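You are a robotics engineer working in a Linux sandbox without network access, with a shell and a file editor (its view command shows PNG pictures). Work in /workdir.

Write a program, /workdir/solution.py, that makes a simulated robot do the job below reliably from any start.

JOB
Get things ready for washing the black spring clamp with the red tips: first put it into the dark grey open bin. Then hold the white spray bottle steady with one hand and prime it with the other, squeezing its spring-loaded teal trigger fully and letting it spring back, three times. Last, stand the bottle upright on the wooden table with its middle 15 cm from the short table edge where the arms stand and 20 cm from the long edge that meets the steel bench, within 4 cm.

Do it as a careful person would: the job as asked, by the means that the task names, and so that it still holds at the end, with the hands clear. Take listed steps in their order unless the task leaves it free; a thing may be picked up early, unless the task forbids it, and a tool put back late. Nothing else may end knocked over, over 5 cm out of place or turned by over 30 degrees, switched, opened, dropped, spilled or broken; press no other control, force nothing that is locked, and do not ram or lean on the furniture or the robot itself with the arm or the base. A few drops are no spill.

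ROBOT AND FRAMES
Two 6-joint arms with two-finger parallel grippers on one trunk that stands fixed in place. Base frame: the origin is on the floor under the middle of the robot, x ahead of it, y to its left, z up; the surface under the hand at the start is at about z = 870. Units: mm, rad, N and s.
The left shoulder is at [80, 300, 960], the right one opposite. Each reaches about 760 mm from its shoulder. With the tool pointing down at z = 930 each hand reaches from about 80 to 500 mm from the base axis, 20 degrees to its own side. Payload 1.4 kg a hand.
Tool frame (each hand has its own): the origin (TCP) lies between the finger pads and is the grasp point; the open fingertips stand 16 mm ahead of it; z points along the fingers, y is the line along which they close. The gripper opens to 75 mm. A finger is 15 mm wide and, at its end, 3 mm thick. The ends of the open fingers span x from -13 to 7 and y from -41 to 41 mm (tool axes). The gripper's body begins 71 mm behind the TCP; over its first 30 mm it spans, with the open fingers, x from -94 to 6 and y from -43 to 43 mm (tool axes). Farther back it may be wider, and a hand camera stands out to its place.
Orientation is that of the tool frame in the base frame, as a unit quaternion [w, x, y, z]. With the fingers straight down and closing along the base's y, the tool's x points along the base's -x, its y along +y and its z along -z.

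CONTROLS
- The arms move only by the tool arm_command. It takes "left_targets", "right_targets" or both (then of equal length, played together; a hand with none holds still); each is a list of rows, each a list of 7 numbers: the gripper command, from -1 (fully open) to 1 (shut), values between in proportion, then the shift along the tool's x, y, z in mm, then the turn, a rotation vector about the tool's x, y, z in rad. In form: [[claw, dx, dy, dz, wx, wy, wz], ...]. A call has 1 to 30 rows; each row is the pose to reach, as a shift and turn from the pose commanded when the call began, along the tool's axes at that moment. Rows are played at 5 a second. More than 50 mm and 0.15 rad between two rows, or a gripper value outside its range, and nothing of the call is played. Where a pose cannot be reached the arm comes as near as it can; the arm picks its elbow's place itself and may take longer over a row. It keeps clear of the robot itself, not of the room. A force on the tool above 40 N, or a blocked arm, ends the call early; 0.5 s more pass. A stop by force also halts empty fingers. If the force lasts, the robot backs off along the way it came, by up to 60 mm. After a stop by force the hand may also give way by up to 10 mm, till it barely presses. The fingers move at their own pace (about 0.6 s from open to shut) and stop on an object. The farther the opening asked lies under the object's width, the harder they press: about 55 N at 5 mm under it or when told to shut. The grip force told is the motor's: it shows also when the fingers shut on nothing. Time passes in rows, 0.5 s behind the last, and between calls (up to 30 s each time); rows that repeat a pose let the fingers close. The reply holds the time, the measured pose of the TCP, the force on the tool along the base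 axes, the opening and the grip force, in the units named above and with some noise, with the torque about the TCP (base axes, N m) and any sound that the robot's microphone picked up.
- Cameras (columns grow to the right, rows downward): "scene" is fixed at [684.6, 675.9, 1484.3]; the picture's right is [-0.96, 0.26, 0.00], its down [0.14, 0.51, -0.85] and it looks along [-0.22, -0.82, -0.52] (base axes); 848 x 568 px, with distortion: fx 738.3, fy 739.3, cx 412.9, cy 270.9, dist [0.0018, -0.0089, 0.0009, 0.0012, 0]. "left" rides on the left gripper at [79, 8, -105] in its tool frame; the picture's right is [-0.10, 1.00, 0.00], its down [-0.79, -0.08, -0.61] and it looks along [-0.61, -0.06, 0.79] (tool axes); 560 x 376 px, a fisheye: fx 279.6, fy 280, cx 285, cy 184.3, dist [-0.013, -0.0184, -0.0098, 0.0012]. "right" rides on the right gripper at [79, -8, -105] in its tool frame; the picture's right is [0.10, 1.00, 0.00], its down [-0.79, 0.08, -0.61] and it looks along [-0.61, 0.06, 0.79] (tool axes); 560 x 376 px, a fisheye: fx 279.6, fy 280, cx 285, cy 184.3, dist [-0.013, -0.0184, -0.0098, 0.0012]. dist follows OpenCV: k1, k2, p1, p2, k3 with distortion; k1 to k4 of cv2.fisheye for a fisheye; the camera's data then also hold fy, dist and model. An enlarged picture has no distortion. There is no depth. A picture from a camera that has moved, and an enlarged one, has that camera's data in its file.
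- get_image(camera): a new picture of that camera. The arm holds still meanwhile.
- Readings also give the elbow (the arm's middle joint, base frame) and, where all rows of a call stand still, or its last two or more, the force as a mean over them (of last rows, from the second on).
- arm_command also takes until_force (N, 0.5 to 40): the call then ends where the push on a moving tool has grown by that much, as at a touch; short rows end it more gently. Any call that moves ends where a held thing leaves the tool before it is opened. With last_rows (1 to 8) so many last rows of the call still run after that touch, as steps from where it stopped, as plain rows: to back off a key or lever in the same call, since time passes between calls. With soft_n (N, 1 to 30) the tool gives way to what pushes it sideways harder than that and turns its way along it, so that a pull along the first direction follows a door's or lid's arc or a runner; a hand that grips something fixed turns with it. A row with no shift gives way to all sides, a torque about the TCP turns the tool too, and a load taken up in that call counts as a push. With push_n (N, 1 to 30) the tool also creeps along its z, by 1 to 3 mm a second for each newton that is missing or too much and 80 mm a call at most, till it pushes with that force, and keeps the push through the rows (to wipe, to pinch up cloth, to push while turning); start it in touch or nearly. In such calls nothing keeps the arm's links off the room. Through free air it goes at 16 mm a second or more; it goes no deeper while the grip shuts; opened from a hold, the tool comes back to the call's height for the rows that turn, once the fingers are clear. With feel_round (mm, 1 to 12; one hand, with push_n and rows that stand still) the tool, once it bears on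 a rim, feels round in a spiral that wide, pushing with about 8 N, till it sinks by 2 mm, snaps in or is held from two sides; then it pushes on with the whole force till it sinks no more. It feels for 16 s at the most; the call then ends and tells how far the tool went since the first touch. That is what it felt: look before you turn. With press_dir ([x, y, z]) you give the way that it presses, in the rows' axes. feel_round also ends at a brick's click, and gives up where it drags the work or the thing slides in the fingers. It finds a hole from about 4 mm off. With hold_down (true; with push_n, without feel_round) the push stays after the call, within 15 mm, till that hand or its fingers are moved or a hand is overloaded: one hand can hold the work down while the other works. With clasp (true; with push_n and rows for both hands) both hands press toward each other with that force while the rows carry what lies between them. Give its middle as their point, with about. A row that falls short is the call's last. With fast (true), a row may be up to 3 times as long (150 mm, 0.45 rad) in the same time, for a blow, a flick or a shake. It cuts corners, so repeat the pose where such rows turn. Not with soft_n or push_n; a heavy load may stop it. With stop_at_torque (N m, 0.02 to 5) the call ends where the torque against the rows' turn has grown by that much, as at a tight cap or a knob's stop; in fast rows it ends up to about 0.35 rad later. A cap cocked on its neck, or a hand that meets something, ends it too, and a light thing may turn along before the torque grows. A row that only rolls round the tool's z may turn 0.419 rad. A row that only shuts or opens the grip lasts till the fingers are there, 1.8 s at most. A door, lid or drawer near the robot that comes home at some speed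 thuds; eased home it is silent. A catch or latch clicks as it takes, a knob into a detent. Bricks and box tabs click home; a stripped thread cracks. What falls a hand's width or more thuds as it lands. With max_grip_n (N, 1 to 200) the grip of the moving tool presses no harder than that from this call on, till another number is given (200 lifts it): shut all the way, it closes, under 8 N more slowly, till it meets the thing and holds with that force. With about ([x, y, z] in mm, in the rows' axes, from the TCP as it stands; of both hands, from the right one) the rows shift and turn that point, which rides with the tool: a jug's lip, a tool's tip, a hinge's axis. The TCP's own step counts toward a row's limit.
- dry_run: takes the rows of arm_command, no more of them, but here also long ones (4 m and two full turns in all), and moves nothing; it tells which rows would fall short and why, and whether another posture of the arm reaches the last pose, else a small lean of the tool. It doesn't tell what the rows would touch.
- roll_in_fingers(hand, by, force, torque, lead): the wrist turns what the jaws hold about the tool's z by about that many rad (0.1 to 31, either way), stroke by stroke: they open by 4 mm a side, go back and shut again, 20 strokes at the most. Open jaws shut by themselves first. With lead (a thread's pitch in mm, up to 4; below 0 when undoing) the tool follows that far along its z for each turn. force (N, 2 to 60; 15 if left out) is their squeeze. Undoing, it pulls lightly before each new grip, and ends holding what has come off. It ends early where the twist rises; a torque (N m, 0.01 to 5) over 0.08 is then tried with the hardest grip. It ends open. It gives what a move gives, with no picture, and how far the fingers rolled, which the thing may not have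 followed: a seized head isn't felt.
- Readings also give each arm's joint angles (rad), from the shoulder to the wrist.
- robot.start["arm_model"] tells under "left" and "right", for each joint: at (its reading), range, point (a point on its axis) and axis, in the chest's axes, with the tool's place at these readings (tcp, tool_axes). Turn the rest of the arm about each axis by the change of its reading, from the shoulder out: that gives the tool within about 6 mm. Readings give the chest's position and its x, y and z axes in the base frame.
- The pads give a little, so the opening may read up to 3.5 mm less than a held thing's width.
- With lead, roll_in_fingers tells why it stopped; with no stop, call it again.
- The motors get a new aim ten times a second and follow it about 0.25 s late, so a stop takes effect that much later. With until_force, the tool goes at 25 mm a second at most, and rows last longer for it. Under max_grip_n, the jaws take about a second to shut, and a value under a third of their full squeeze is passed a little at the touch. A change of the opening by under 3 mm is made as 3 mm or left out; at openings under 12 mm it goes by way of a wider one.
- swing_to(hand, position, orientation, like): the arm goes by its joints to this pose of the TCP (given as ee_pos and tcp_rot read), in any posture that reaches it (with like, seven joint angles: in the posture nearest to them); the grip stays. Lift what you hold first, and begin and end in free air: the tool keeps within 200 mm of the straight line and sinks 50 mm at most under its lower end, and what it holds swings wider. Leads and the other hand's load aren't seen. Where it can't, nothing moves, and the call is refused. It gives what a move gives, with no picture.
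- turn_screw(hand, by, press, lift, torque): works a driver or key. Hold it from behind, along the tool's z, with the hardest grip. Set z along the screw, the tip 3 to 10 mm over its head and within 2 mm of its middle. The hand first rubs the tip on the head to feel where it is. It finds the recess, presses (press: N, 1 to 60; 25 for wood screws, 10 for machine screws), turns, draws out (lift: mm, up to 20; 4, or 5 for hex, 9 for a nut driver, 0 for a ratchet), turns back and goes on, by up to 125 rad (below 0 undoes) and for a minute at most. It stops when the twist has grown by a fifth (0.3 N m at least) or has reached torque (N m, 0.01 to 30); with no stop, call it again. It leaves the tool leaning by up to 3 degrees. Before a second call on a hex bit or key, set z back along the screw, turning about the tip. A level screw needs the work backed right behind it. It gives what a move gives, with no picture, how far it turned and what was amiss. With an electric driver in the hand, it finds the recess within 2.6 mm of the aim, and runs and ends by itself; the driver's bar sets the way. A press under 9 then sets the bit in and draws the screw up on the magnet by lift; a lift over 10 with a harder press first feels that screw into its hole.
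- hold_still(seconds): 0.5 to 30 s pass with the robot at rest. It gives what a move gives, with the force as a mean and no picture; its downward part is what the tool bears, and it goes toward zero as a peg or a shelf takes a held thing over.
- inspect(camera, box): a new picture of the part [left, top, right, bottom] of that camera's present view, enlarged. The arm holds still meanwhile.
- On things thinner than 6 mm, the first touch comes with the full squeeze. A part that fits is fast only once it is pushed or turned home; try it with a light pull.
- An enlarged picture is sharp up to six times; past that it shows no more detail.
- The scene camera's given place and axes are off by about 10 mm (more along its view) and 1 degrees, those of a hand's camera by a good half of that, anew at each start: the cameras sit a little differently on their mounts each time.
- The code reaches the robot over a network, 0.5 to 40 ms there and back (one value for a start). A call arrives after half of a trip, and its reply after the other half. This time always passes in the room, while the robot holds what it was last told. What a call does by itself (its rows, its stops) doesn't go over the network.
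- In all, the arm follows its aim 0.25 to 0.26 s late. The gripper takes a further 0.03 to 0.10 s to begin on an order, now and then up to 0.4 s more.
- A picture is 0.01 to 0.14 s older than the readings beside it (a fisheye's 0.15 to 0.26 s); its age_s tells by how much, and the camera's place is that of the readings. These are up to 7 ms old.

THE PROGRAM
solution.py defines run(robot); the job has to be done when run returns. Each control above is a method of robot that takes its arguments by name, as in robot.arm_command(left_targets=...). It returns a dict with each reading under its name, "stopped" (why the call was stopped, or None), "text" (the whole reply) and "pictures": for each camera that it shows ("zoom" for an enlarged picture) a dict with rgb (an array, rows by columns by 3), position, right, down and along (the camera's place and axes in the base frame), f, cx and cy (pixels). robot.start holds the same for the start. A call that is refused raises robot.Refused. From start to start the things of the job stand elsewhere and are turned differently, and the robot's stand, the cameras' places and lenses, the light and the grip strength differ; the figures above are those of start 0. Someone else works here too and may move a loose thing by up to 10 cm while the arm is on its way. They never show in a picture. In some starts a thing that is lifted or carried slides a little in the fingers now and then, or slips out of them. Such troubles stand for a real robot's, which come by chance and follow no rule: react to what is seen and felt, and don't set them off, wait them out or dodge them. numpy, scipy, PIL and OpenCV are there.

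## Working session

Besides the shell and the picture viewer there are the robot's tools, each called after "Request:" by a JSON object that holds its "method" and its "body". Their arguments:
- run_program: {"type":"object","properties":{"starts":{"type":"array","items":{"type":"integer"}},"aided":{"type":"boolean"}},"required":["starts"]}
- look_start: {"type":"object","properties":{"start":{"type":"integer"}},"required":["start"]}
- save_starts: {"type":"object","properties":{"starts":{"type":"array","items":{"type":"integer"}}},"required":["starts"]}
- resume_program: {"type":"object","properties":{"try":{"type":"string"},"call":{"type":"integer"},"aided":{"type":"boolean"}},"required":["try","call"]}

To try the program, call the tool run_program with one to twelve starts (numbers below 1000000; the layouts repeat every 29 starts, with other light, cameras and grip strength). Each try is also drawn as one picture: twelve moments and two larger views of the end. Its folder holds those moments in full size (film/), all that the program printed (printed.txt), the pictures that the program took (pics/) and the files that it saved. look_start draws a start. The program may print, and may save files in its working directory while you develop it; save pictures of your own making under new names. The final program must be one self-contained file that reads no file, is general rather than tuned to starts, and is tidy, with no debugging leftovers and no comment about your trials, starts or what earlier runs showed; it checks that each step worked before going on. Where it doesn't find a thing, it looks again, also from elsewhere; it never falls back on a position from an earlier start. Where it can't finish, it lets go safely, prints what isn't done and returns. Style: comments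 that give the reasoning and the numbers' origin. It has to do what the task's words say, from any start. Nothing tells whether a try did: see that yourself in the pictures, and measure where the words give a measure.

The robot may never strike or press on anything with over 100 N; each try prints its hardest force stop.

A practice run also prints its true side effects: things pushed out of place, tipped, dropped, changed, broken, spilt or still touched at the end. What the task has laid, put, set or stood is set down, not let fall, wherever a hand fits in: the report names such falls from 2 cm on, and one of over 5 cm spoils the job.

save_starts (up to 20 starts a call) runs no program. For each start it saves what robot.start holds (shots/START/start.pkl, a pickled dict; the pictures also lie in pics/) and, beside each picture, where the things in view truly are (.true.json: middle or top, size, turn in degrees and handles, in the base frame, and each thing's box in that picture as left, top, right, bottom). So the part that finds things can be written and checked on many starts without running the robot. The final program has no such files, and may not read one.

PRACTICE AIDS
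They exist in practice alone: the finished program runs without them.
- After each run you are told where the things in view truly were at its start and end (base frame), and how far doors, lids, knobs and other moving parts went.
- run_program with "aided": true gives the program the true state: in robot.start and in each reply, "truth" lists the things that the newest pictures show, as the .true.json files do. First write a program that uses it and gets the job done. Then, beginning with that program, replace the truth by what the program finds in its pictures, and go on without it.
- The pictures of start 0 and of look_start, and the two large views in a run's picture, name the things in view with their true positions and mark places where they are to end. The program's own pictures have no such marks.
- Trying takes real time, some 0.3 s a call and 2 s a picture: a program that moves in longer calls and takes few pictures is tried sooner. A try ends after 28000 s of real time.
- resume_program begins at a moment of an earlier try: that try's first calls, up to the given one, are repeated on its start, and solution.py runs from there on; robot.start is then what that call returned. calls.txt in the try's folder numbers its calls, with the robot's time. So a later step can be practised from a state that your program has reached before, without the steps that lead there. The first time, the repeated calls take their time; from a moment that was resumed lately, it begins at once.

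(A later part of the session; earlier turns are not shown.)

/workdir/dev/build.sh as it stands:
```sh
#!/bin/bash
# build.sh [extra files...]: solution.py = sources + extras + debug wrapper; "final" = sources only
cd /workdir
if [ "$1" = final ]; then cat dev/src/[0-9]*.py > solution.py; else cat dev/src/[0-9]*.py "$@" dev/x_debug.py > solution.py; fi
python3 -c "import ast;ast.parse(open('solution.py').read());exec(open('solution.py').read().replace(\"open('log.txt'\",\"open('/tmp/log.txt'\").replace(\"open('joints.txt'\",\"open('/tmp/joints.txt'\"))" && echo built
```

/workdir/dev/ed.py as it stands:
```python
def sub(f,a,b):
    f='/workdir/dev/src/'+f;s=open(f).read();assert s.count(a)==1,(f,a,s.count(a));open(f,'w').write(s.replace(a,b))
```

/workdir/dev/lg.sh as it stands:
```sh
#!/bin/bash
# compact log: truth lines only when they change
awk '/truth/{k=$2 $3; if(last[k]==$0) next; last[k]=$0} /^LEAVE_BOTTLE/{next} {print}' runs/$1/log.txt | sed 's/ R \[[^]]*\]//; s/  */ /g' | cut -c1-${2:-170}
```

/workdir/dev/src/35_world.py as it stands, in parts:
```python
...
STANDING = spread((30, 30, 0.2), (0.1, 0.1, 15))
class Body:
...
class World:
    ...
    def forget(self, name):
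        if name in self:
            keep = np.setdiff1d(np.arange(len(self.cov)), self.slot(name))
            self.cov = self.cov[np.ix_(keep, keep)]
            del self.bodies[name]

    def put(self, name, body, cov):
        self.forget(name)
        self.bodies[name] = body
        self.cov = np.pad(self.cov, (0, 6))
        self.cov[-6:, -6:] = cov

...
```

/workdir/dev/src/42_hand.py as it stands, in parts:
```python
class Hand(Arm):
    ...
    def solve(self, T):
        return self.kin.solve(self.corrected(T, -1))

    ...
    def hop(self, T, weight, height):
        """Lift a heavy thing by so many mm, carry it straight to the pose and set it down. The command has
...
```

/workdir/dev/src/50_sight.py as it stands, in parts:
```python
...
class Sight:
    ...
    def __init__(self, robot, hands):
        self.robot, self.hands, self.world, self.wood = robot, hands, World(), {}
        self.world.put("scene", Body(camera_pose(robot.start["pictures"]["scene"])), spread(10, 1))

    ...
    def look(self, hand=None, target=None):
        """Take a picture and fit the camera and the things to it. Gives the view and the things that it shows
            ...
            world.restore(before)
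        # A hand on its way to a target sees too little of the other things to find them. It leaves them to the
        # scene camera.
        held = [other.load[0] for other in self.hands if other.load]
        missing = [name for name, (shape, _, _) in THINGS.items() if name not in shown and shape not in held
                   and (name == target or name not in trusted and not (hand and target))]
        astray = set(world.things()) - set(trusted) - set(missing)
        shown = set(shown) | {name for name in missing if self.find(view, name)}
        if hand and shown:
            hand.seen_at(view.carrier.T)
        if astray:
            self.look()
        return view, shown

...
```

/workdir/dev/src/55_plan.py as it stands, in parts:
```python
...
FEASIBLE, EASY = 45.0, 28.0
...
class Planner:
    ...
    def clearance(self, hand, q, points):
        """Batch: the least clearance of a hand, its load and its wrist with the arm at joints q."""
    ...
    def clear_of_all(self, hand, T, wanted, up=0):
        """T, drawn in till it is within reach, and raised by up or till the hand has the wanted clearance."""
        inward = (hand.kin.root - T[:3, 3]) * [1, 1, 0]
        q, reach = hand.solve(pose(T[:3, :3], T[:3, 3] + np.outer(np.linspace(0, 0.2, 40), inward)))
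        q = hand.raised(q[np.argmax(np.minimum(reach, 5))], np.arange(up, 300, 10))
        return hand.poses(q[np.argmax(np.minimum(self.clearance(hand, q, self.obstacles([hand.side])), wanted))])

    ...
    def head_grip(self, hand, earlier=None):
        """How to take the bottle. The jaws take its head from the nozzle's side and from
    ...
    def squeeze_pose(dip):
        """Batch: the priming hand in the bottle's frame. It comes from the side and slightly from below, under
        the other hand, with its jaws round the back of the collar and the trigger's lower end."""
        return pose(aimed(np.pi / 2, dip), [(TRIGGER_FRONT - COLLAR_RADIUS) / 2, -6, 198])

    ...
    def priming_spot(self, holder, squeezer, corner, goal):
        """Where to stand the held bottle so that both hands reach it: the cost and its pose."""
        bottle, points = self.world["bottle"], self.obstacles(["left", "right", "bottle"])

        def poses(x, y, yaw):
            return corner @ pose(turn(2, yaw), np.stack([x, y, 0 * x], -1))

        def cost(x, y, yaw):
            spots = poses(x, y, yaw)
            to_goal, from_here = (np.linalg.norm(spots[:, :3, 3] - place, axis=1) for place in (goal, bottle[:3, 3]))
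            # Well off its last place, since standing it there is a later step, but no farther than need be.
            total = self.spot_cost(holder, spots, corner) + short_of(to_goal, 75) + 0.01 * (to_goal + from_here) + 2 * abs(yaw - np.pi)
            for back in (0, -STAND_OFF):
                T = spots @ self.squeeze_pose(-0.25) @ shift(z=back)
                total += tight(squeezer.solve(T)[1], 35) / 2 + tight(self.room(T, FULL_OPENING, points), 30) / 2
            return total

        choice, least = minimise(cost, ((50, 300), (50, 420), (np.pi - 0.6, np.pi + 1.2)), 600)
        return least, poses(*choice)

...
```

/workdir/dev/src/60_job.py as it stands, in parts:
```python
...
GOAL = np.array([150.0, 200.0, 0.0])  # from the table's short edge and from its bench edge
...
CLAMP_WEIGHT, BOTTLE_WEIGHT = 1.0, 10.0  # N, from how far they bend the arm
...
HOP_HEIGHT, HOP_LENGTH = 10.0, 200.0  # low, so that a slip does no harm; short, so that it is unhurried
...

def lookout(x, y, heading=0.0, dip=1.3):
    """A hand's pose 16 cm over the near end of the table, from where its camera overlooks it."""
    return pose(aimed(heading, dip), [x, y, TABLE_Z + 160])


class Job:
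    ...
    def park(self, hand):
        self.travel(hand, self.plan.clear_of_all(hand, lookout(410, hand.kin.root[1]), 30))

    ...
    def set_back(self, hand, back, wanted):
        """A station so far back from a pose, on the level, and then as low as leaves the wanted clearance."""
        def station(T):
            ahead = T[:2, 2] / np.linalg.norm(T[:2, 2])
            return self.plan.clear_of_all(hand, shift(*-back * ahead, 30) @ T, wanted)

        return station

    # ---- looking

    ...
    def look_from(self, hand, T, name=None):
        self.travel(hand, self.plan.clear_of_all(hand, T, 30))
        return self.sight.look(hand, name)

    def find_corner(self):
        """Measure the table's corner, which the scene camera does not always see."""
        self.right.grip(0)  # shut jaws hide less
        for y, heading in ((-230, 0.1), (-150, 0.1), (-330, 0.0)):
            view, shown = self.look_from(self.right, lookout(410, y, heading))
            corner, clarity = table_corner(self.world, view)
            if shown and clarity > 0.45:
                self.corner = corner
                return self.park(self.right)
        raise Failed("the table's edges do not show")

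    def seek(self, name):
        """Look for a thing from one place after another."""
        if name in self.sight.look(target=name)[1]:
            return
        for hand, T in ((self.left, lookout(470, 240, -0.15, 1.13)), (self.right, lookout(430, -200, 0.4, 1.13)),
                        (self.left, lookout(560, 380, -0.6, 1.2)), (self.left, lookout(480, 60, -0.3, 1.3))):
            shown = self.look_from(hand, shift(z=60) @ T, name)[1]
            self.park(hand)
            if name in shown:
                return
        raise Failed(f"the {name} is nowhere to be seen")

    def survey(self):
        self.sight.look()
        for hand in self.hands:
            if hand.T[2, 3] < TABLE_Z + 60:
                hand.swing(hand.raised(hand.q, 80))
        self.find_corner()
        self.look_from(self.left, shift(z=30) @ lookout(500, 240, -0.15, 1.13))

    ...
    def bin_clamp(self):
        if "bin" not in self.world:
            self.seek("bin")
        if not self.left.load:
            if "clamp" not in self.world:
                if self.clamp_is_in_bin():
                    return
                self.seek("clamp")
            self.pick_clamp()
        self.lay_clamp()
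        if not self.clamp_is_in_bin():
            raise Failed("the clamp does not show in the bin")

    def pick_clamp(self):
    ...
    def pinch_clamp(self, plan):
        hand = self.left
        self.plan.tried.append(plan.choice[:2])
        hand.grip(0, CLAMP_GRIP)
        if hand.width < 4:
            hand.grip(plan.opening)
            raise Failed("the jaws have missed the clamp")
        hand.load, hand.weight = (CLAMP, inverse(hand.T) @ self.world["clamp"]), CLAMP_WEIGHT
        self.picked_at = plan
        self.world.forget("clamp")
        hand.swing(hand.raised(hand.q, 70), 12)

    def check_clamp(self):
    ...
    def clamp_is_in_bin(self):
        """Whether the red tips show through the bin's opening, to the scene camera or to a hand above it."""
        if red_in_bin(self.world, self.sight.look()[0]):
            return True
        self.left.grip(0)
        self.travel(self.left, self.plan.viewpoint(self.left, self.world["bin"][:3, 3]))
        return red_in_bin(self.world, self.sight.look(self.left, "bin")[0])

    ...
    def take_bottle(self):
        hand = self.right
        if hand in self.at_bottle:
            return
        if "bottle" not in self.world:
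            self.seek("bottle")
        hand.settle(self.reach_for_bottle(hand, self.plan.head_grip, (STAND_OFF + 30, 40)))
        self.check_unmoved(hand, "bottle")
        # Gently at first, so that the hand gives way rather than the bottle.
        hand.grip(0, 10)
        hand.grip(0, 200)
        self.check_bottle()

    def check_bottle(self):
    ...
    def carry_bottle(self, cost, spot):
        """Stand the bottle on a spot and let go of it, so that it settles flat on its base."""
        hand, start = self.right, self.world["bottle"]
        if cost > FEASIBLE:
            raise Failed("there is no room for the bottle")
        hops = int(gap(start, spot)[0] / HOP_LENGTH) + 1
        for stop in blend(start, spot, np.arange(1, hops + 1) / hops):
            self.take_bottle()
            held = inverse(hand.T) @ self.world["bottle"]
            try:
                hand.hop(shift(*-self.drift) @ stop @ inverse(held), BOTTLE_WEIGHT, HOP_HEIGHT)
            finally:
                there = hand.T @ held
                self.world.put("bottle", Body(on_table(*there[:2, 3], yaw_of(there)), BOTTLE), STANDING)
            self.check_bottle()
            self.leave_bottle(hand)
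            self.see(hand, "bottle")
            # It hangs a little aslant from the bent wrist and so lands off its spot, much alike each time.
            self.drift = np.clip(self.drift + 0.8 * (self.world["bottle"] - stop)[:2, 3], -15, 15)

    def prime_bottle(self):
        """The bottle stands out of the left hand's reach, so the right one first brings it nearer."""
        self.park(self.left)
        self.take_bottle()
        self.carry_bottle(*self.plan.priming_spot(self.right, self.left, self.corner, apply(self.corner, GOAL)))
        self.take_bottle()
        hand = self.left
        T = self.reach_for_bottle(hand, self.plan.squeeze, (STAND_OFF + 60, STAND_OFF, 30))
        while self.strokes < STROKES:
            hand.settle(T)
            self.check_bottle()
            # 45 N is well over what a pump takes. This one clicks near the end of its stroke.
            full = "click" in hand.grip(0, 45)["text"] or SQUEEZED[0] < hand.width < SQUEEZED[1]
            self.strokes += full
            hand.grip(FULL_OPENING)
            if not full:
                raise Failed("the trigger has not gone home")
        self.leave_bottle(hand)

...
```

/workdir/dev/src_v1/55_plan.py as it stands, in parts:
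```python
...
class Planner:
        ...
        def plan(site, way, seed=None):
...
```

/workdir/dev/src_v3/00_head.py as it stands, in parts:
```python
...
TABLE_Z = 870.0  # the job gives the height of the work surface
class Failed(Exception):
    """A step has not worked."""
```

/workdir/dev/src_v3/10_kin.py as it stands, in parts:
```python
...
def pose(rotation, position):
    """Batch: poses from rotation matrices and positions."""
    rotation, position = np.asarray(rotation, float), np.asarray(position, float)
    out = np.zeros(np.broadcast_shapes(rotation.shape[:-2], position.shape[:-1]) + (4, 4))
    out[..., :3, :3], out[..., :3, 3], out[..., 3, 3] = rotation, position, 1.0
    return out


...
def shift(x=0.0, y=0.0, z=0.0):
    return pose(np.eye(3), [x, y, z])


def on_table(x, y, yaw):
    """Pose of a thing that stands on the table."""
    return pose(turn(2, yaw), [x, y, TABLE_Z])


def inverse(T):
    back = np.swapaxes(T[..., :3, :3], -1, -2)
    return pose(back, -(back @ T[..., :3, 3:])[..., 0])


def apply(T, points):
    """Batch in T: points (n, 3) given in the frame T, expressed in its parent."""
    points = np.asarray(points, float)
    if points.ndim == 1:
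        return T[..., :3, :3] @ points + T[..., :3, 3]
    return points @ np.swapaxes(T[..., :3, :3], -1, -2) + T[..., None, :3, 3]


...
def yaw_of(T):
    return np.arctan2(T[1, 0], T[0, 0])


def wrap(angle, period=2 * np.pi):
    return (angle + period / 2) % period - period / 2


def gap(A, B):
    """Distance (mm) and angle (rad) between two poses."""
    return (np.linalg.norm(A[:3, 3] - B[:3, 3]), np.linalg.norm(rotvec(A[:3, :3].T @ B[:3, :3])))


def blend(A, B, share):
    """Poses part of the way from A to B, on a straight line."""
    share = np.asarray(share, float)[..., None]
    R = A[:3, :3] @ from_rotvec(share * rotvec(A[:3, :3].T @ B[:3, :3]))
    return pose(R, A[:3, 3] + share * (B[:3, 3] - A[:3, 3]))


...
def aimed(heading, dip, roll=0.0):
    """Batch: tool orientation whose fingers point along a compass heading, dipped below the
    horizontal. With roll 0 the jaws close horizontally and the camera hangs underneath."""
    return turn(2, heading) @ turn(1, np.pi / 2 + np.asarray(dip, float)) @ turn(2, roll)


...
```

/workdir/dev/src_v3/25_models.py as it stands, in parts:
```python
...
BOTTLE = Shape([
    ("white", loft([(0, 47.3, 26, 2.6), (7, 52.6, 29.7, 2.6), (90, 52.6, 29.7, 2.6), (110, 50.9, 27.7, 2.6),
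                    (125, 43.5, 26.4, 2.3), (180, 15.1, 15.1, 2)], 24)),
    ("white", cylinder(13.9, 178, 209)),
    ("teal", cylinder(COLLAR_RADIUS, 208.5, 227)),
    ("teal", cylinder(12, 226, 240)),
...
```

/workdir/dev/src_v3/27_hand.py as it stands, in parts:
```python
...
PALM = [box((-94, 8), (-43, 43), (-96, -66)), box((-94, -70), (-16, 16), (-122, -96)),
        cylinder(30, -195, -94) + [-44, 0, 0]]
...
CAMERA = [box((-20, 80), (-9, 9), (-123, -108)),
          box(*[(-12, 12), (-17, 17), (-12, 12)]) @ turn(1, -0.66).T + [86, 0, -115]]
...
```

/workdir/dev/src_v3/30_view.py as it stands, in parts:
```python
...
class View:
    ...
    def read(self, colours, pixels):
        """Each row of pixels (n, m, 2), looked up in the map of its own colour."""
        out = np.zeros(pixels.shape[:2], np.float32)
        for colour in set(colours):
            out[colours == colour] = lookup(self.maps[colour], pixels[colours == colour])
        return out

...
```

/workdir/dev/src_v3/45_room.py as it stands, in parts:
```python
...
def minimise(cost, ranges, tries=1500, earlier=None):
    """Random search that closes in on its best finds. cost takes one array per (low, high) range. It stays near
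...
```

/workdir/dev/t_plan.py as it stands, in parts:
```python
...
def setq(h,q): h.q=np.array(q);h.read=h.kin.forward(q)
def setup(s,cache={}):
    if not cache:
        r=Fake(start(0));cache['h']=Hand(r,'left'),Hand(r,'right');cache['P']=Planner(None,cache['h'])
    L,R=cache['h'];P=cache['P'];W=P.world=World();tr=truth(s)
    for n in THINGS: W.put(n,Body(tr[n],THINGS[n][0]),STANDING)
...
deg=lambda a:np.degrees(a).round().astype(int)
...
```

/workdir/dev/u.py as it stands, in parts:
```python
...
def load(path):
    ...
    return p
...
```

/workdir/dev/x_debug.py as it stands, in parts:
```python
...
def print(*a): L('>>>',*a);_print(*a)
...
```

View /tmp/m.png

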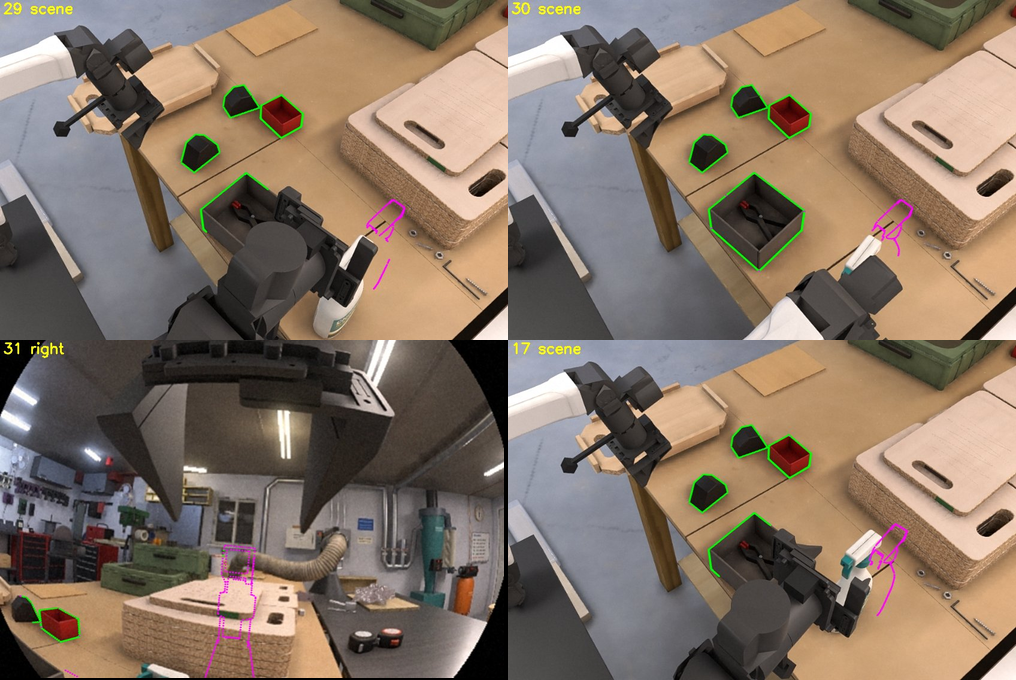

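```bash
cd /workdir; cat > /tmp/e3.py <<'EOF'
exec(open('/workdir/dev/ed.py').read())
sub('50_sight.py','''        self.world.put("scene", Body(''','''        self.known = set()  # the things that showed when they were last looked for
        self.world.put("scene", Body(''')
sub('50_sight.py','''        if hand and shown:
''','''        self.known = (self.known - set(missing)) | shown
        if hand and shown:
''')
sub('60_job.py','''def lookout(x, y, heading=0.0, dip=1.3):
    """A hand's pose 16 cm over the near end of the table, from where its camera overlooks it."""
    return pose(aimed(heading, dip), [x, y, TABLE_Z + 160])
''','''def lookout(x, y, height=160.0, heading=0.0, dip=1.3):
    """A hand's pose over the near end of the table, from where its camera overlooks it."""
    return pose(aimed(heading, dip), [x, y, TABLE_Z + height])
''')
sub('60_job.py','lookout(410, y, heading))','lookout(410, y, heading=heading))')
sub('60_job.py','''        """Look for a thing from one place after another."""
        if name in self.sight.look(target=name)[1]:
            return
        for hand, T in ((self.left, lookout(470, 240, -0.15, 1.13)), (self.right, lookout(430, -200, 0.4, 1.13)),
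                        (self.left, lookout(560, 380, -0.6, 1.2)), (self.left, lookout(480, 60, -0.3, 1.3))):
            shown = self.look_from(hand, shift(z=60) @ T, name)[1]
            self.park(hand)
            if name in shown:
                return
        raise Failed(f"the {name} is nowhere to be seen")
''','''        """Unless a thing's place is known, look for it from one place after another."""
        if name in self.sight.known or name in self.sight.look(target=name)[1]:
            return
        if name == "bottle":  # from above its height of 271 mm, since it may stand anywhere
            places = [(self.right, lookout(400, y, 340, heading, 1.05)) for y, heading in ((-250, 0.1), (-100, -0.2))]
        else:
            places = [(self.left, lookout(470, 240, 220, -0.15, 1.13)), (self.right, lookout(430, -200, 220, 0.4, 1.13)),
                      (self.left, lookout(560, 380, 220, -0.6, 1.2)), (self.left, lookout(480, 60, 220, -0.3, 1.3))]
        for hand, T in places:
            shown = self.look_from(hand, T, name)[1]
            if name in self.sight.known or name != "bottle":
                self.park(hand)
            if name in shown:
                return
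        raise Failed(f"the {name} is nowhere to be seen")
''')
sub('60_job.py','shift(z=30) @ lookout(500, 240, -0.15, 1.13))','lookout(500, 240, 190, -0.15, 1.13))')
sub('60_job.py','''        if "bin" not in self.world:
            self.seek("bin")
        if not self.left.load:
            if "clamp" not in self.world:
                if self.clamp_is_in_bin():
                    return
                self.seek("clamp")
            self.pick_clamp()
''','''        self.seek("bottle")
        self.seek("bin")
        if not self.left.load:
            if self.picked_at and self.clamp_is_in_bin():
                return
            self.seek("clamp")
            self.pick_clamp()
''')
sub('60_job.py','''        self.world.forget("clamp")
''','''        self.world.forget("clamp")
        self.sight.known.discard("clamp")
''')
sub('60_job.py','''        if "bottle" not in self.world:
            self.seek("bottle")
        hand.settle''','''        self.seek("bottle")
        hand.settle''')
sub('60_job.py','''            held = inverse(hand.T) @ self.world["bottle"]
            try:
                hand.hop(shift(*-self.drift) @ stop @ inverse(held), BOTTLE_WEIGHT, HOP_HEIGHT)
            finally:
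                there = hand.T @ held
                self.world.put("bottle", Body(on_table(*there[:2, 3], yaw_of(there)), BOTTLE), STANDING)
''','''            here, start = self.world["bottle"], hand.T
            end = shift(*-self.drift) @ stop @ inverse(here) @ start
            try:
                hand.hop(end, BOTTLE_WEIGHT, HOP_HEIGHT)
            finally:
                # If it slips out, it stands about as far along the way as the hand has come.
                way, come = (end - start)[:2, 3], (hand.T - start)[:2, 3]
                self.world.put("bottle", Body(blend(here, stop, np.clip(come @ way / (way @ way), 0, 1)), BOTTLE), STANDING)
                self.sight.known.discard("bottle")
''')
sub('60_job.py','''        hand, start = self.right, self.world["bottle"]
        if cost > FEASIBLE:
            raise Failed("there is no room for the bottle")
        hops = int(gap(start, spot)[0] / HOP_LENGTH) + 1
        for stop in blend(start, spot, np.arange(1, hops + 1) / hops):
''','''        hand, (distance, angle) = self.right, gap(self.world["bottle"], spot)
        if cost > FEASIBLE:
            raise Failed("there is no room for the bottle")
        if distance < 12 and angle < 0.1:
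            return
        hops = int(distance / HOP_LENGTH) + 1
        for stop in blend(self.world["bottle"], spot, np.arange(1, hops + 1) / hops):
''')
sub('60_job.py','''        self.park(self.right)
        self.seek("bottle")
        if np''','''        self.park(self.right)
        self.sight.known.discard("bottle")
        self.seek("bottle")
        if np''')
sub('60_job.py','''        self.park(self.left)
        goal = apply''','''        self.park(self.left)
        self.seek("bottle")
        goal = apply''')
sub('60_job.py','''        self.sight.look()
        for hand in self.hands:
            self.park(hand)
        self.sight.look()
''','''        self.sight.look()
        self.seek("bottle")
        for hand in self.hands:
            self.park(hand)
        self.sight.look()
''')
sub('60_job.py','''        """A station so far back from a pose, on the level, and then as low as leaves the wanted clearance."""
        def station(T):
            ahead = T[:2, 2] / np.linalg.norm(T[:2, 2])
            return self.plan.clear_of_all(hand, shift(*-back * ahead, 30) @ T, wanted)
''','''        """A station so far back from a pose, on the level, and then as low as leaves the wanted clearance.
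        The load stays over the table, in case it slips."""
        def station(T):
            ahead = T[:2, 2] / np.linalg.norm(T[:2, 2])
            to_edge = (inverse(self.corner) @ T @ hand.load[1])[0, 3]
            way = np.clip((to_edge - 45) / max(ahead[0], 0.1), 0, back)
            return self.plan.clear_of_all(hand, shift(*-way * ahead, 30) @ T, wanted)
''')
sub('55_plan.py','''        choice, least = minimise(cost, ((50, 300), (50, 420), (np.pi - 0.6, np.pi + 1.2)), 600)
''','''        here = inverse(corner) @ bottle
        here = np.r_[here[:2, 3], yaw_of(here) % (2 * np.pi)]
        choice, least = minimise(cost, ((50, 300), (50, 420), (np.pi - 0.6, np.pi + 1.2)), 600, here)
''')
EOF
python3 /tmp/e3.py; dev/build.sh; cat > dev/t_look.py <<'EOF'
exec(open('/workdir/dev/t_plan.py').read().split("if __name__")[0])
for s in range(0,29,2):
    L,R,P,W,tr=setup(s);o=f'{s:2d} '
    if s==0:
        for y,h in ((-250,.1),(-100,-.2)):
            T=lookout(400,y,340,h,1.05);print(R.solve(T)[1],deg(R.solve(T)[0]),apply(T,np.vstack(PALM+CAMERA))[:,2].min())
    W.forget('clamp');p=P.head_grip(R);setq(R,R.solve(p.pose)[0]);R.width=22;goal=apply(tr['table'],GOAL)
    c,S=P.priming_spot(R,L,tr['table'],goal);o+=f'spot {c:.0f} {(S-tr["table"])[:2,3].round()} {deg(wrap(yaw_of(S)-np.pi))} reachL {L.solve(S@P.squeeze_pose(-.2))[1]:.0f} way {gap(S,W["bottle"])[0]:.0f}'
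    print(o)
EOF
OMP_NUM_THREADS=1 python3 dev/t_look.py
```

```text
built
-43.30807586039437 [  9  27  14 110   1   3] 1251.3013911248577
-62.29839130739356 [ 35  33  14 112  21  43] 1251.3013911248577
 0 spot 5 [123. 298.] 8 reachL 48 way 98
 2 spot 2 [103. 258.] 4 reachL 62 way 119
 4 spot 2 [165. 276.] 18 reachL 68 way 55
 6 spot 2 [179. 290.] 15 reachL 34 way 42
 8 spot 5 [139. 277.] 9 reachL 50 way 81
10 spot 4 [134. 125.] 40 reachL 34 way 177
12 spot 3 [ 89. 156.] 15 reachL 35 way 180
14 spot 4 [ 96. 147.] 40 reachL 33 way 182
16 spot 2 [114. 266.] 19 reachL 59 way 106
18 spot 3 [140. 274.] 28 reachL 82 way 79
20 spot 4 [ 82. 232.] 42 reachL 40 way 146
22 spot 2 [153. 279.] 18 reachL 34 way 66
24 spot 2 [200. 256.] 21 reachL 34 way 30
26 spot 2 [178. 270.] 19 reachL 34 way 43
28 spot 5 [163. 347.] 8 reachL 36 way 88
```

```bash
cd /workdir; cat > /tmp/t.py <<'EOF'
exec(open('/workdir/dev/t_plan.py').read().split("if __name__")[0])
L,R,P,W,tr=setup(0)
for x,z,d in((350,280,.95),(350,260,1.0),(340,280,.9),(360,240,1.0)):
  for y,h in ((-250,.1),(-120,-.1)):
    T=lookout(x,y,z,h,d);print(x,z,d,round(R.solve(T)[1]),deg(R.solve(T)[0]),apply(T,np.vstack(PALM+CAMERA))[:,0].max().round())
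for T in (lookout(470, 240, 220, -0.15, 1.13),lookout(560, 380, 220, -0.6, 1.2),lookout(480, 60, 220, -0.3, 1.3),lookout(500, 240, 190, -0.15, 1.13)): print(round(L.solve(T)[1]),round(L.solve(P.clear_of_all(L,T,30))[1]))
T=lookout(430, -200, 220, 0.4, 1.13);print(R.solve(T)[1])
EOF
OMP_NUM_THREADS=1 python3 /tmp/t.py
```

```text
350 280 0.95 22 [11 -7 75 77  3  4] 392.0
350 280 0.95 1 [39 10 56 88 24 39] 392.0
350 260 1.0 25 [11 -7 79 76  3  4] 398.0
350 260 1.0 6 [38  9 61 85 22 39] 398.0
340 280 0.9 29 [ 11 -12  80  74   4   5] 377.0
340 280 0.9 7 [41  5 62 84 27 40] 377.0
360 240 1.0 35 [10 -7 84 71  2  4] 408.0
360 240 1.0 18 [37  8 68 79 21 38] 408.0
13 13
-70 -25
-63 -21
23 23
20.12407726091572
```

```bash
cd /workdir; cat > /tmp/e4.py <<'EOF'
exec(open('/workdir/dev/ed.py').read())
sub('60_job.py','''        if name == "bottle":  # from above its height of 271 mm, since it may stand anywhere
            places = [(self.right, lookout(400, y, 340, heading, 1.05)) for y, heading in ((-250, 0.1), (-100, -0.2))]
        else:
            places = [(self.left, lookout(470, 240, 220, -0.15, 1.13)), (self.right, lookout(430, -200, 220, 0.4, 1.13)),
                      (self.left, lookout(560, 380, 220, -0.6, 1.2)), (self.left, lookout(480, 60, 220, -0.3, 1.3))]
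''','''        if name == "bottle":  # it is tall and may stand anywhere, so the hand stays short of the table
            places = [(self.right, lookout(350, y, 245, heading, 1.0)) for y, heading in ((-250, 0.1), (-130, -0.1))]
        else:
            places = [(self.left, lookout(470, 240, 220, -0.15, 1.13)), (self.right, lookout(410, -200, 220, 0.4, 1.1)),
                      (self.left, lookout(490, 370, 180, -0.5, 1.05)), (self.left, lookout(430, 100, 190, -0.3, 1.1))]
''')
EOF
python3 /tmp/e4.py; cat > /tmp/t.py <<'EOF'
exec(open('/workdir/dev/t_plan.py').read().split("if __name__")[0])
L,R,P,W,tr=setup(0)
for h,T in ((R,lookout(350,-250,245,.1,1)),(R,lookout(350,-130,245,-.1,1)),(L,lookout(470, 240, 220, -0.15, 1.13)),(R,lookout(410, -200, 220, 0.4, 1.1)),(L,lookout(490, 370, 180, -0.5, 1.05)),(L,lookout(430, 100, 190, -0.3, 1.1))): print(round(h.solve(T)[1]),round(h.solve(P.clear_of_all(h,T,30))[1]))
EOF
OMP_NUM_THREADS=1 python3 /tmp/t.py; dev/build.sh
```

```text
32 32
16 16
13 13
28 28
30 30
35 35
built
```

Request:
{"method": "run_program", "body": {"starts": [56,36,38,39,41,53], "aided": true}}

```text
start 56: the program ran to its end; ended at 266 s after 109 calls; force stops 0; side effects: none; picture: runs/039_start56/film.png
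truly, at the start (base frame, mm): spring clamp middle [691.0, 264.0, 879.0], turned 80.0 degrees; parts bin middle [531.0, 28.0, 910.0], turned 99.0 degrees; spray bottle middle [668.0, -120.0, 1005.0], turned 0.0 degrees; spray bottle trigger middle [631.0, -120.0, 1095.0], turned to -0.0 degrees (shut 0.0, open 20.0); work table middle [2000.0, 140.0, 435.0], turned 0.0 degrees; hold-down block middle [560.0, 269.0, 900.0], turned 10.0 degrees; routing jig middle [570.0, 555.0, 895.0], turned -2.0 degrees; hold-down block middle [750.0, 354.0, 900.0], turned 170.0 degrees; parts tub middle [795.0, 244.0, 895.0], turned 3.0 degrees; hex key middle [819.0, -336.0, 872.0], turned 0.0 degrees; wood screw middle [812.0, -235.0, 873.0], turned 30.0 degrees; hex nut middle [820.0, -270.0, 874.0], turned 20.0 degrees; hex nut middle [817.0, -200.0, 874.0], turned 0.0 degrees; wood screw middle [825.0, -360.0, 873.0], turned 4.0 degrees
truly, at the end (base frame, mm): spring clamp middle [540.0, 14.0, 883.0], turned 149.0 degrees; parts bin middle [536.0, 30.0, 910.0], turned 100.0 degrees; spray bottle middle [595.0, -191.0, 1005.0], turned 5.0 degrees; spray bottle trigger middle [559.0, -194.0, 1095.0], turned to -0.0 degrees (shut 0.0, open 20.0); work table middle [2000.0, 140.0, 435.0], turned 0.0 degrees; hold-down block middle [560.0, 269.0, 900.0], turned 10.0 degrees; routing jig middle [570.0, 555.0, 895.0], turned -2.0 degrees; hold-down block middle [750.0, 354.0, 900.0], turned 170.0 degrees; hex key middle [819.0, -336.0, 872.0], turned 0.0 degrees; parts tub middle [815.0, 239.0, 895.0], turned -16.0 degrees; wood screw middle [812.0, -235.0, 873.0], turned 30.0 degrees; hex nut middle [820.0, -270.0, 874.0], turned 20.0 degrees
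truly, parts that move: spray bottle trigger turns from 0 (shut) to 20 (open) degrees: -0 at the start, -0 to 20 on the way, -0 at the end
Trouble: stopped in row 10 (right hand): the held thing left the tool; the commanded pose is now the measured one.
Done: the clamp is in the bin, and the bottle is primed and stands in its place.

start 36: the program ran to its end; ended at 212 s after 87 calls; force stops 0; side effects: none; picture: runs/039_start36/film.png
truly, at the start (base frame, mm): spring clamp middle [747.0, 220.0, 879.0], turned 80.0 degrees; parts bin middle [699.0, 10.0, 910.0], turned -2.0 degrees; spray bottle middle [668.0, -120.0, 1005.0], turned 0.0 degrees; spray bottle trigger middle [631.0, -120.0, 1095.0], turned to -0.0 degrees (shut 0.0, open 20.0); work table middle [2000.0, 140.0, 435.0], turned 0.0 degrees; hold-down block middle [616.0, 225.0, 900.0], turned 10.0 degrees; routing jig middle [570.0, 555.0, 895.0], turned -2.0 degrees; hold-down block middle [806.0, 310.0, 900.0], turned 170.0 degrees; wood screw middle [812.0, -235.0, 873.0], turned 30.0 degrees; hex nut middle [820.0, -270.0, 874.0], turned 20.0 degrees; hex nut middle [817.0, -200.0, 874.0], turned 0.0 degrees
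truly, at the end (base frame, mm): spring clamp middle [704.0, 10.0, 883.0], turned 80.0 degrees; parts bin middle [699.0, 10.0, 910.0], turned -2.0 degrees; spray bottle middle [589.0, -204.0, 1005.0], turned 2.0 degrees; spray bottle trigger middle [552.0, -206.0, 1095.0], turned to -0.0 degrees (shut 0.0, open 20.0); work table middle [2000.0, 140.0, 435.0], turned 0.0 degrees; hold-down block middle [616.0, 225.0, 900.0], turned 10.0 degrees; routing jig middle [570.0, 555.0, 895.0], turned -2.0 degrees; hold-down block middle [806.0, 310.0, 900.0], turned 170.0 degrees; hex key middle [819.0, -336.0, 872.0], turned 0.0 degrees; wood screw middle [812.0, -235.0, 873.0], turned 30.0 degrees; hex nut middle [820.0, -270.0, 874.0], turned 20.0 degrees; hex nut middle [817.0, -200.0, 874.0], turned 0.0 degrees
truly, parts that move: spray bottle trigger turns from 0 (shut) to 20 (open) degrees: -0 at the start, -0 to 20 on the way, -0 at the end
Done: the clamp is in the bin, and the bottle is primed and stands in its place.

start 38: the program ran to its end; ended at 227 s after 94 calls; force stops 0; side effects: none; picture: runs/039_start38/film.png
truly, at the start (base frame, mm): spring clamp middle [741.0, 264.0, 879.0], turned 80.0 degrees; parts bin middle [575.0, 37.0, 910.0], turned -129.0 degrees; spray bottle middle [718.0, -120.0, 1005.0], turned 0.0 degrees; spray bottle trigger middle [681.0, -120.0, 1095.0], turned to -0.0 degrees (shut 0.0, open 20.0); work table middle [2050.0, 140.0, 435.0], turned 0.0 degrees; hold-down block middle [610.0, 269.0, 900.0], turned 10.0 degrees; routing jig middle [620.0, 555.0, 895.0], turned -2.0 degrees; hold-down block middle [800.0, 354.0, 900.0], turned 170.0 degrees
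truly, at the end (base frame, mm): spring clamp middle [591.0, 21.0, 883.0], turned 141.0 degrees; parts bin middle [575.0, 37.0, 910.0], turned -129.0 degrees; spray bottle middle [631.0, -193.0, 1005.0], turned 5.0 degrees; spray bottle trigger middle [595.0, -196.0, 1095.0], turned to -0.0 degrees (shut 0.0, open 20.0); work table middle [2050.0, 140.0, 435.0], turned 0.0 degrees; hold-down block middle [610.0, 269.0, 900.0], turned 10.0 degrees; routing jig middle [620.0, 555.0, 895.0], turned -2.0 degrees; hold-down block middle [800.0, 354.0, 900.0], turned 170.0 degrees
truly, parts that move: spray bottle trigger turns from 0 (shut) to 20 (open) degrees: -0 at the start, -0 to 20 on the way, -0 at the end
Done: the clamp is in the bin, and the bottle is primed and stands in its place.

start 39: the program ran to its end; ended at 473 s after 202 calls; force stops 0; side effects: none; picture: runs/039_start39/film.png
truly, at the start (base frame, mm): spring clamp middle [684.0, 140.0, 879.0], turned 7.0 degrees; parts bin middle [525.0, 12.0, 910.0], turned 92.0 degrees; spray bottle middle [668.0, -70.0, 1005.0], turned 0.0 degrees; spray bottle trigger middle [631.0, -70.0, 1095.0], turned to -0.0 degrees (shut 0.0, open 20.0); work table middle [2000.0, 190.0, 435.0], turned 0.0 degrees; hold-down block middle [569.0, 236.0, 900.0], turned 10.0 degrees; hold-down block middle [750.0, 316.0, 900.0], turned 170.0 degrees; routing jig middle [570.0, 605.0, 895.0], turned -2.0 degrees; parts tub middle [795.0, 206.0, 895.0], turned 3.0 degrees; hex nut middle [820.0, -220.0, 874.0], turned 20.0 degrees; wood screw middle [812.0, -185.0, 873.0], turned 30.0 degrees; hex nut middle [817.0, -150.0, 874.0], turned 0.0 degrees
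truly, at the end (base frame, mm): spring clamp middle [528.0, -67.0, 883.0], turned 1.0 degrees; parts bin middle [520.0, -62.0, 910.0], turned 92.0 degrees; spray bottle middle [663.0, -44.0, 1005.0], turned 23.0 degrees; spray bottle trigger middle [630.0, -58.0, 1095.0], turned to -0.0 degrees (shut 0.0, open 20.0); work table middle [2000.0, 190.0, 435.0], turned 0.0 degrees; hold-down block middle [569.0, 236.0, 900.0], turned 10.0 degrees; hold-down block middle [750.0, 316.0, 900.0], turned 170.0 degrees; routing jig middle [570.0, 605.0, 895.0], turned -2.0 degrees; parts tub middle [795.0, 206.0, 895.0], turned 3.0 degrees; hex key middle [819.0, -286.0, 872.0], turned 0.0 degrees
truly, parts that move: spray bottle trigger turns from 0 (shut) to 20 (open) degrees: -0 at the start, -0 to 20 on the way, -0 at the end
Trouble: stopped in row 12 (left hand): the held thing left the tool; the commanded pose is now the measured one.
Trouble: there is no room for the bottle.
Trouble: there is no room for the bottle.
Trouble: there is no room for the bottle.
Trouble: there is no room for the bottle.
Trouble: there is no room for the bottle.
Trouble: there is no room for the bottle.
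Trouble: there is no room for the bottle.
Not done: standing the bottle in its place.

start 41: the program ran to its end; ended at 278 s after 112 calls; force stops 0; side effects: none; picture: runs/039_start41/film.png
truly, at the start (base frame, mm): spring clamp middle [691.0, 178.0, 879.0], turned 80.0 degrees; parts bin middle [522.0, 24.0, 910.0], turned -101.0 degrees; spray bottle middle [668.0, -120.0, 1005.0], turned 0.0 degrees; spray bottle trigger middle [631.0, -120.0, 1095.0], turned to -0.0 degrees (shut 0.0, open 20.0); work table middle [2000.0, 140.0, 435.0], turned 0.0 degrees; hold-down block middle [560.0, 183.0, 900.0], turned 10.0 degrees; routing jig middle [570.0, 555.0, 895.0], turned -2.0 degrees; hold-down block middle [750.0, 268.0, 900.0], turned 170.0 degrees; hex key middle [819.0, -336.0, 872.0], turned 0.0 degrees; wood screw middle [812.0, -235.0, 873.0], turned 30.0 degrees; parts tub middle [795.0, 158.0, 895.0], turned 3.0 degrees; hex nut middle [820.0, -270.0, 874.0], turned 20.0 degrees; hex nut middle [817.0, -200.0, 874.0], turned 0.0 degrees; wood screw middle [825.0, -360.0, 873.0], turned 4.0 degrees
truly, at the end (base frame, mm): spring clamp middle [517.0, 37.0, 883.0], turned 173.0 degrees; parts bin middle [524.0, 33.0, 910.0], turned -99.0 degrees; spray bottle middle [601.0, -193.0, 1005.0], turned 1.0 degrees; spray bottle trigger middle [564.0, -194.0, 1095.0], turned to -0.0 degrees (shut 0.0, open 20.0); work table middle [2000.0, 140.0, 435.0], turned 0.0 degrees; hold-down block middle [560.0, 183.0, 900.0], turned 10.0 degrees; routing jig middle [570.0, 555.0, 895.0], turned -2.0 degrees; hold-down block middle [750.0, 268.0, 900.0], turned 170.0 degrees; hex key middle [819.0, -336.0, 872.0],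 turned 0.0 degrees; wood screw middle [812.0, -235.0, 873.0], turned 30.0 degrees; parts tub middle [800.0, 157.0, 895.0], turned -1.0 degrees; hex nut middle [820.0, -270.0, 874.0], turned 20.0 degrees; hex nut middle [817.0, -200.0, 874.0], turned 0.0 degrees; wood screw middle [825.0, -360.0, 873.0], turned 4.0 degrees
truly, parts that move: spray bottle trigger turns from 0 (shut) to 20 (open) degrees: -0 at the start, -0 to 20 on the way, -0 at the end
Trouble: the bin has been moved.
Done: the clamp is in the bin, and the bottle is primed and stands in its place.

start 53: the program ran to its end; ended at 630 s after 209 calls; force stops 0; side effects: none; picture: runs/039_start53/film.png
truly, at the start (base frame, mm): spring clamp middle [692.0, 261.0, 879.0], turned 170.0 degrees; parts bin middle [536.0, 154.0, 910.0], turned 16.0 degrees; spray bottle middle [668.0, -70.0, 1005.0], turned 0.0 degrees; spray bottle trigger middle [631.0, -70.0, 1095.0], turned to -0.0 degrees (shut 0.0, open 20.0); work table middle [2000.0, 190.0, 435.0], turned 0.0 degrees; hold-down block middle [560.0, 320.0, 900.0], turned 10.0 degrees; routing jig middle [570.0, 605.0, 895.0], turned -2.0 degrees; hold-down block middle [750.0, 405.0, 900.0], turned 170.0 degrees; parts tub middle [795.0, 295.0, 895.0], turned 3.0 degrees; hex key middle [819.0, -286.0, 872.0], turned 0.0 degrees; wood screw middle [825.0, -310.0, 873.0], turned 4.0 degrees; hex nut middle [820.0, -220.0, 874.0], turned 20.0 degrees; wood screw middle [812.0, -185.0, 873.0], turned 30.0 degrees; hex nut middle [817.0, -150.0, 874.0], turned 0.0 degrees
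truly, at the end (base frame, mm): spring clamp middle [529.0, 163.0, 883.0], turned 14.0 degrees; parts bin middle [532.0, 165.0, 910.0], turned 16.0 degrees; spray bottle middle [589.0, -147.0, 1005.0], turned 0.0 degrees; spray bottle trigger middle [553.0, -147.0, 1095.0], turned to -0.0 degrees (shut 0.0, open 20.0); work table middle [2000.0, 190.0, 435.0], turned 0.0 degrees; hold-down block middle [551.0, 316.0, 900.0], turned 18.0 degrees; routing jig middle [570.0, 606.0, 895.0], turned -2.0 degrees; hold-down block middle [750.0, 405.0, 900.0], turned 170.0 degrees; parts tub middle [795.0, 295.0, 895.0], turned 3.0 degrees; hex key middle [819.0, -286.0, 872.0], turned 0.0 degrees; hex nut middle [820.0, -220.0, 874.0], turned 20.0 degrees; wood screw middle [812.0, -185.0, 873.0], turned 30.0 degrees; wood screw middle [825.0, -310.0, 873.0], turned 4.0 degrees
truly, parts that move: spray bottle trigger turns from 0 (shut) to 20 (open) degrees: -0 at the start, -0 to 20 on the way, -0 at the end
Trouble: the fingers have come down on something.
Trouble: the fingers have come down on something.
Trouble: the fingers have come down on something.
Trouble: the clamp has been moved.
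Trouble: the left hand does not see the clamp.
Done: the clamp is in the bin, and the bottle is primed and stands in its place.
```

```bash
cd /workdir; dev/lg.sh 039_start39 130 | sed 's/bl[?]* [0-9/]*//g' | grep -E "STOPPED|NEW bi|NEW cl|^>>>|spot|last|truth spring|^[A-Z]|corner" | grep -v "CARRY\|RECOVER\|STAND_B\|no room" | uniq | head -48; dev/lg.sh 039_start56 130 | sed -n '/^PICK/,/^LAY/p' | grep -E "truth spring|pinch|grip" | tail -6
```

```text
SURVEY
 truth spring clamp [[684.0, 140.0, 879.0], 7.0, 0]
 NEW bin [533 23 870|93 0 0]
 NEW clamp [694 154 870|7 -0 0]
FIND_CORNER
 corner [452 -346 870|0 0 0] 0.95
BIN_CLAMP
SEEK
PICK_CLAMP
PINCH_CLAMP
 truth spring clamp [[694.0, 135.0, 879.0], 23.0, 1]
 STOPPED stopped in row 12 (left hand): the held thing left the tool; the commanded pose is now the measured one
 truth spring clamp [[716.0, 165.0, 879.0], 18.0, 0]
>>> Trouble: stopped in row 12 (left hand): the held thing left the tool; the commanded pose is now the measured one.
 NEW clamp [723 174 870|18 -0 0]
SEEK
BIN_CLAMP
SEEK
CLAMP_IS_IN_BIN
 NEW bin [525 -54 870|92 -0 0]
SEEK
PICK_CLAMP
PINCH_CLAMP
 truth spring clamp [[720.0, 158.0, 879.0], 31.0, 0]
 truth spring clamp [[720.0, 158.0, 945.0], 31.0, 5]
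LAY_CLAMP
 truth spring clamp [[486.0, -8.0, 1018.0], 5.0, 21]
 truth spring clamp [[505.0, -28.0, 1001.0], 6.0, 22]
 truth spring clamp [[525.0, -66.0, 991.0], 3.0, 19]
 truth spring clamp [[523.0, -67.0, 909.0], 2.0, 22]
 truth spring clamp [[525.0, -68.0, 907.0], 2.0, 21]
 truth spring clamp [[526.0, -70.0, 905.0], 2.0, 20]
LET_GO
 truth spring clamp [[528.0, -67.0, 883.0], 1.0, 0]
CLAMP_IS_IN_BIN
PRIME_BOTTLE
SEEK
 spot 4 [680 -40 870|-157 0 0]
SEEK
 last 103 [602 -146 870|160 0 0]
SEEK
 last 106 [602 -146 870|161 0 0]
SEEK
 last 105 [602 -146 870|161 0 0]
SEEK
 last 105 [602 -146 870|161 0 0]
SEEK
 last 106 [602 -146 870|161 0 0]
 pinch 5 [682 272 887|156 47 -176] (2, -1) [-16. -3. 43.]
 pinch 5 [681 272 887|156 46 -176] (2, -1) [-17. -3. 44.]
 pinch 5 [681 272 887|155 47 -176] (2, -1) [-17. -3. 43.]
 truth spring clamp [[699.0, 255.0, 879.0], 60.0, 0]
 l #18 grip [ 0. 40.] w 42.6 gf 35.0 shift [ 0. 0.2 -0.2] [ 0.1 -0.1 0.2]
 truth spring clamp [[701.0, 256.0, 955.0], 60.0, 6]
```

```bash
cd /workdir; dev/lg.sh 039_start53 135 | sed -n '/^PICK/,/^LAY/p' | sed 's/bl[?]* [0-9/]*//g; s/bo[?]* [0-9/]*//; s/tu[?]* [0-9/]*//' | grep -E -B3 "^>>>|^DRAG|^PINCH" | grep -v "^--" | head -50;  dev/lg.sh 039_start53 135 | sed -n '/^PICK/,/^LAY/p' | grep -E "truth spring|^ drag|^ pinch|^>>>|^DRAG" | cut -c1-120 | awk '/^ (drag|pinch)/{p=$0;next}{if(p)print p;p="";print}' | head -40
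```

```text
 l #17 move 5 [681 231 930|-108 -2 -142] miss [-0.3 -0.2 -0.3] [-0.1 0.2 0. ] F [-4. -0. -0.] w 0.0
 l #18 move 21 [680 232 910|-107 -3 -143] miss [ 0.1 0.1 -1.8] [0. 0. 0.1] F [-2. -1. 1.] w 0.0
 look 6 left clamp bi 100/71   cl 87/117 err [-6.3 -8.4 0.1] [ 2.2 -0.9 -1.7] [689 255 870|170 -0 -0]
DRAG_CLAMP
 l #29 move 9 [617 378 930|-93 -1 -136] miss [ 0.4 -0.9 1.2] [ 0.1 -0.4 -0.2] F [-1. 0. 1.] w 0.0
 l #30 move 30 [613 377 900|-93 -2 -139] miss [-1.1 -0.1 0. ] [-0.1 -0. -0.1] F [-2. 0. 2.] w 0.0
 look 10 left clamp    cl 90/98 err [-6.1 -5.1 -1.4] [ 2.7 -0.5 -1.8] [627 340 870|179 0 -0]
DRAG_CLAMP
 l #41 move 8 [644 405 931|-78 -8 -151] miss [-1. -0.4 0.6] [-0. 0.2 0.1] F [-6. -2. -1.] w 0.0
 l #42 move 27 [642 406 905|-78 -9 -154] miss [0.4 0.9 2.9] [-0.1 -0.2 -0.1] F [-4. -2. -1.] w 0.0
 look 15 left clamp    cl 88/196 err [-5.2 -8.2 -3.1] [ 3. -0.9 -2.2] [644 361 870|177 0 -0]
DRAG_CLAMP
 look 19 scene None  bi 84/144   cl? 85/20 
 look 20 left clamp bi? 0/63   cl? 0/106 err [-1.9 -1.5 -3. ] [ 2.7 -1.8 -1.7] [601 391 870|-177 0 -0]
 look 21 scene clamp  bi 88/143   cl? 100/19 [598 390 870|-179 0 -0]
>>> Trouble: the fingers have come down on something.
 l #72 move 5 [606 385 915|103 51 164] miss [1. 0.9 2. ] [ 0.2 -0.5 -0. ] F [-2. -1. 0.] w 75.0
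 l #73 move 7 [606 385 909|104 51 165] miss [ 2.5 0.9 18.6] [ 0.8 -2. 0.1] F [-6. -4. 5.] w 75.0
 look 26 left clamp  bi 95/113    cl 68/156 err [-2.6 -4.7 -1.9] [ 2.7 -2.1 -1.7] [605 393 870|-174 
>>> Trouble: the fingers have come down on something.
 look 32 scene None  bi 90/141   cl? 95/20 
 look 33 left clamp  bi? 0/60   cl? 0/106 err [-3.6 -1.3 -2.5] [ 2.8 -1.9 -1.5] [600 390 870|-178 0 -0]
 look 34 scene clamp  bi 91/141   cl 100/20 [598 390 870|-180 0 -0]
>>> Trouble: the fingers have come down on something.
 look 40 left clamp bi? 0/58    cl? 0/101 err [-3.6 -1.2 -3. ] [ 2.7 -1.8 -1.4] [601 391 870|-177 0 -0]
 look 41 scene clamp  bi 96/134   cl 57/29 [456 49 870|-167 0 0]
 NEW clamp [456 49 870|-167 0 0]
>>> Trouble: the clamp has been moved.
 look 46 left clamp  bi 100/113 cl? 5/229 err [ 3.7 -5.1 -2.5] [ 2. -2.5 -5.1] [456 62 870|-171 0 0]
 look 47 scene clamp  bi 55/269    cl 57/35 [448 62 870|178 0 0]
 pinch 3 [447 38 889|79 2 177] (3, 1) [-9. 3. 88.]
>>> Trouble: the left hand does not see the clamp.
 l #138 move 7 [600 384 919|-106 24 -168] miss [ 0.3 -1.8 -1.5] [-0.3 0.1 -0.1] F [-5. -0. -1.] w 75.0
 l #139 move 26 [598 384 894|-107 23 -171] miss [ 1.1 -0. -0.9] [ 0. -0.4 0. ] F [-5. 0. 0.] w 75.0
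 look 56 left clamp    cl 91/102 err [-6.7 -4. -1.1] [ 1.9 -0.1 -2.4] [605 392 870|-174 0 -0]
PINCH_CLAMP
 drag 1+0 [679 232 902|-107 -3 -144] [626 316 904|-93 -2 -159] along 27 askew -137 len 103 drawn 103
DRAG_CLAMP
 truth spring clamp [[630.0, 343.0, 879.0], 179.0, 0]
 drag 0+0 [614 379 901|-93 -2 -139] [646 436 901|-93 -2 -139] along -38 askew 152 len 65 drawn 65
DRAG_CLAMP
 truth spring clamp [[647.0, 364.0, 879.0], 177.0, 0]
 drag 0+0 [643 406 903|-78 -9 -154] [559 453 903|-78 -9 -154] along -43 askew -116 len 96 drawn 96
DRAG_CLAMP
 truth spring clamp [[609.0, 394.0, 879.0], -174.0, 0]
 pinch 12 [604 397 891|109 47 168] (1, 1) [21. 8. 42.]
>>> Trouble: the fingers have come down on something.
 pinch 15 [603 384 890|107 51 169] (2, 1) [20. 7. 38.]
>>> Trouble: the fingers have come down on something.
 pinch 12 [601 397 891|108 47 168] (1, 1) [21. 8. 42.]
>>> Trouble: the fingers have come down on something.
 pinch 18 [601 409 891|111 47 168] (0, 1) [23. 8. 43.]
>>> Trouble: the clamp has been moved.
 pinch 3 [447 38 889|79 2 177] (3, 1) [-9. 3. 88.]
>>> Trouble: the left hand does not see the clamp.
 pinch 20 [596 386 893|-107 23 -171] (1, -1) [-26. -8. 66.]
 truth spring clamp [[611.0, 404.0, 880.0], 168.0, 3]
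 truth spring clamp [[614.0, 403.0, 952.0], 167.0, 10]
```

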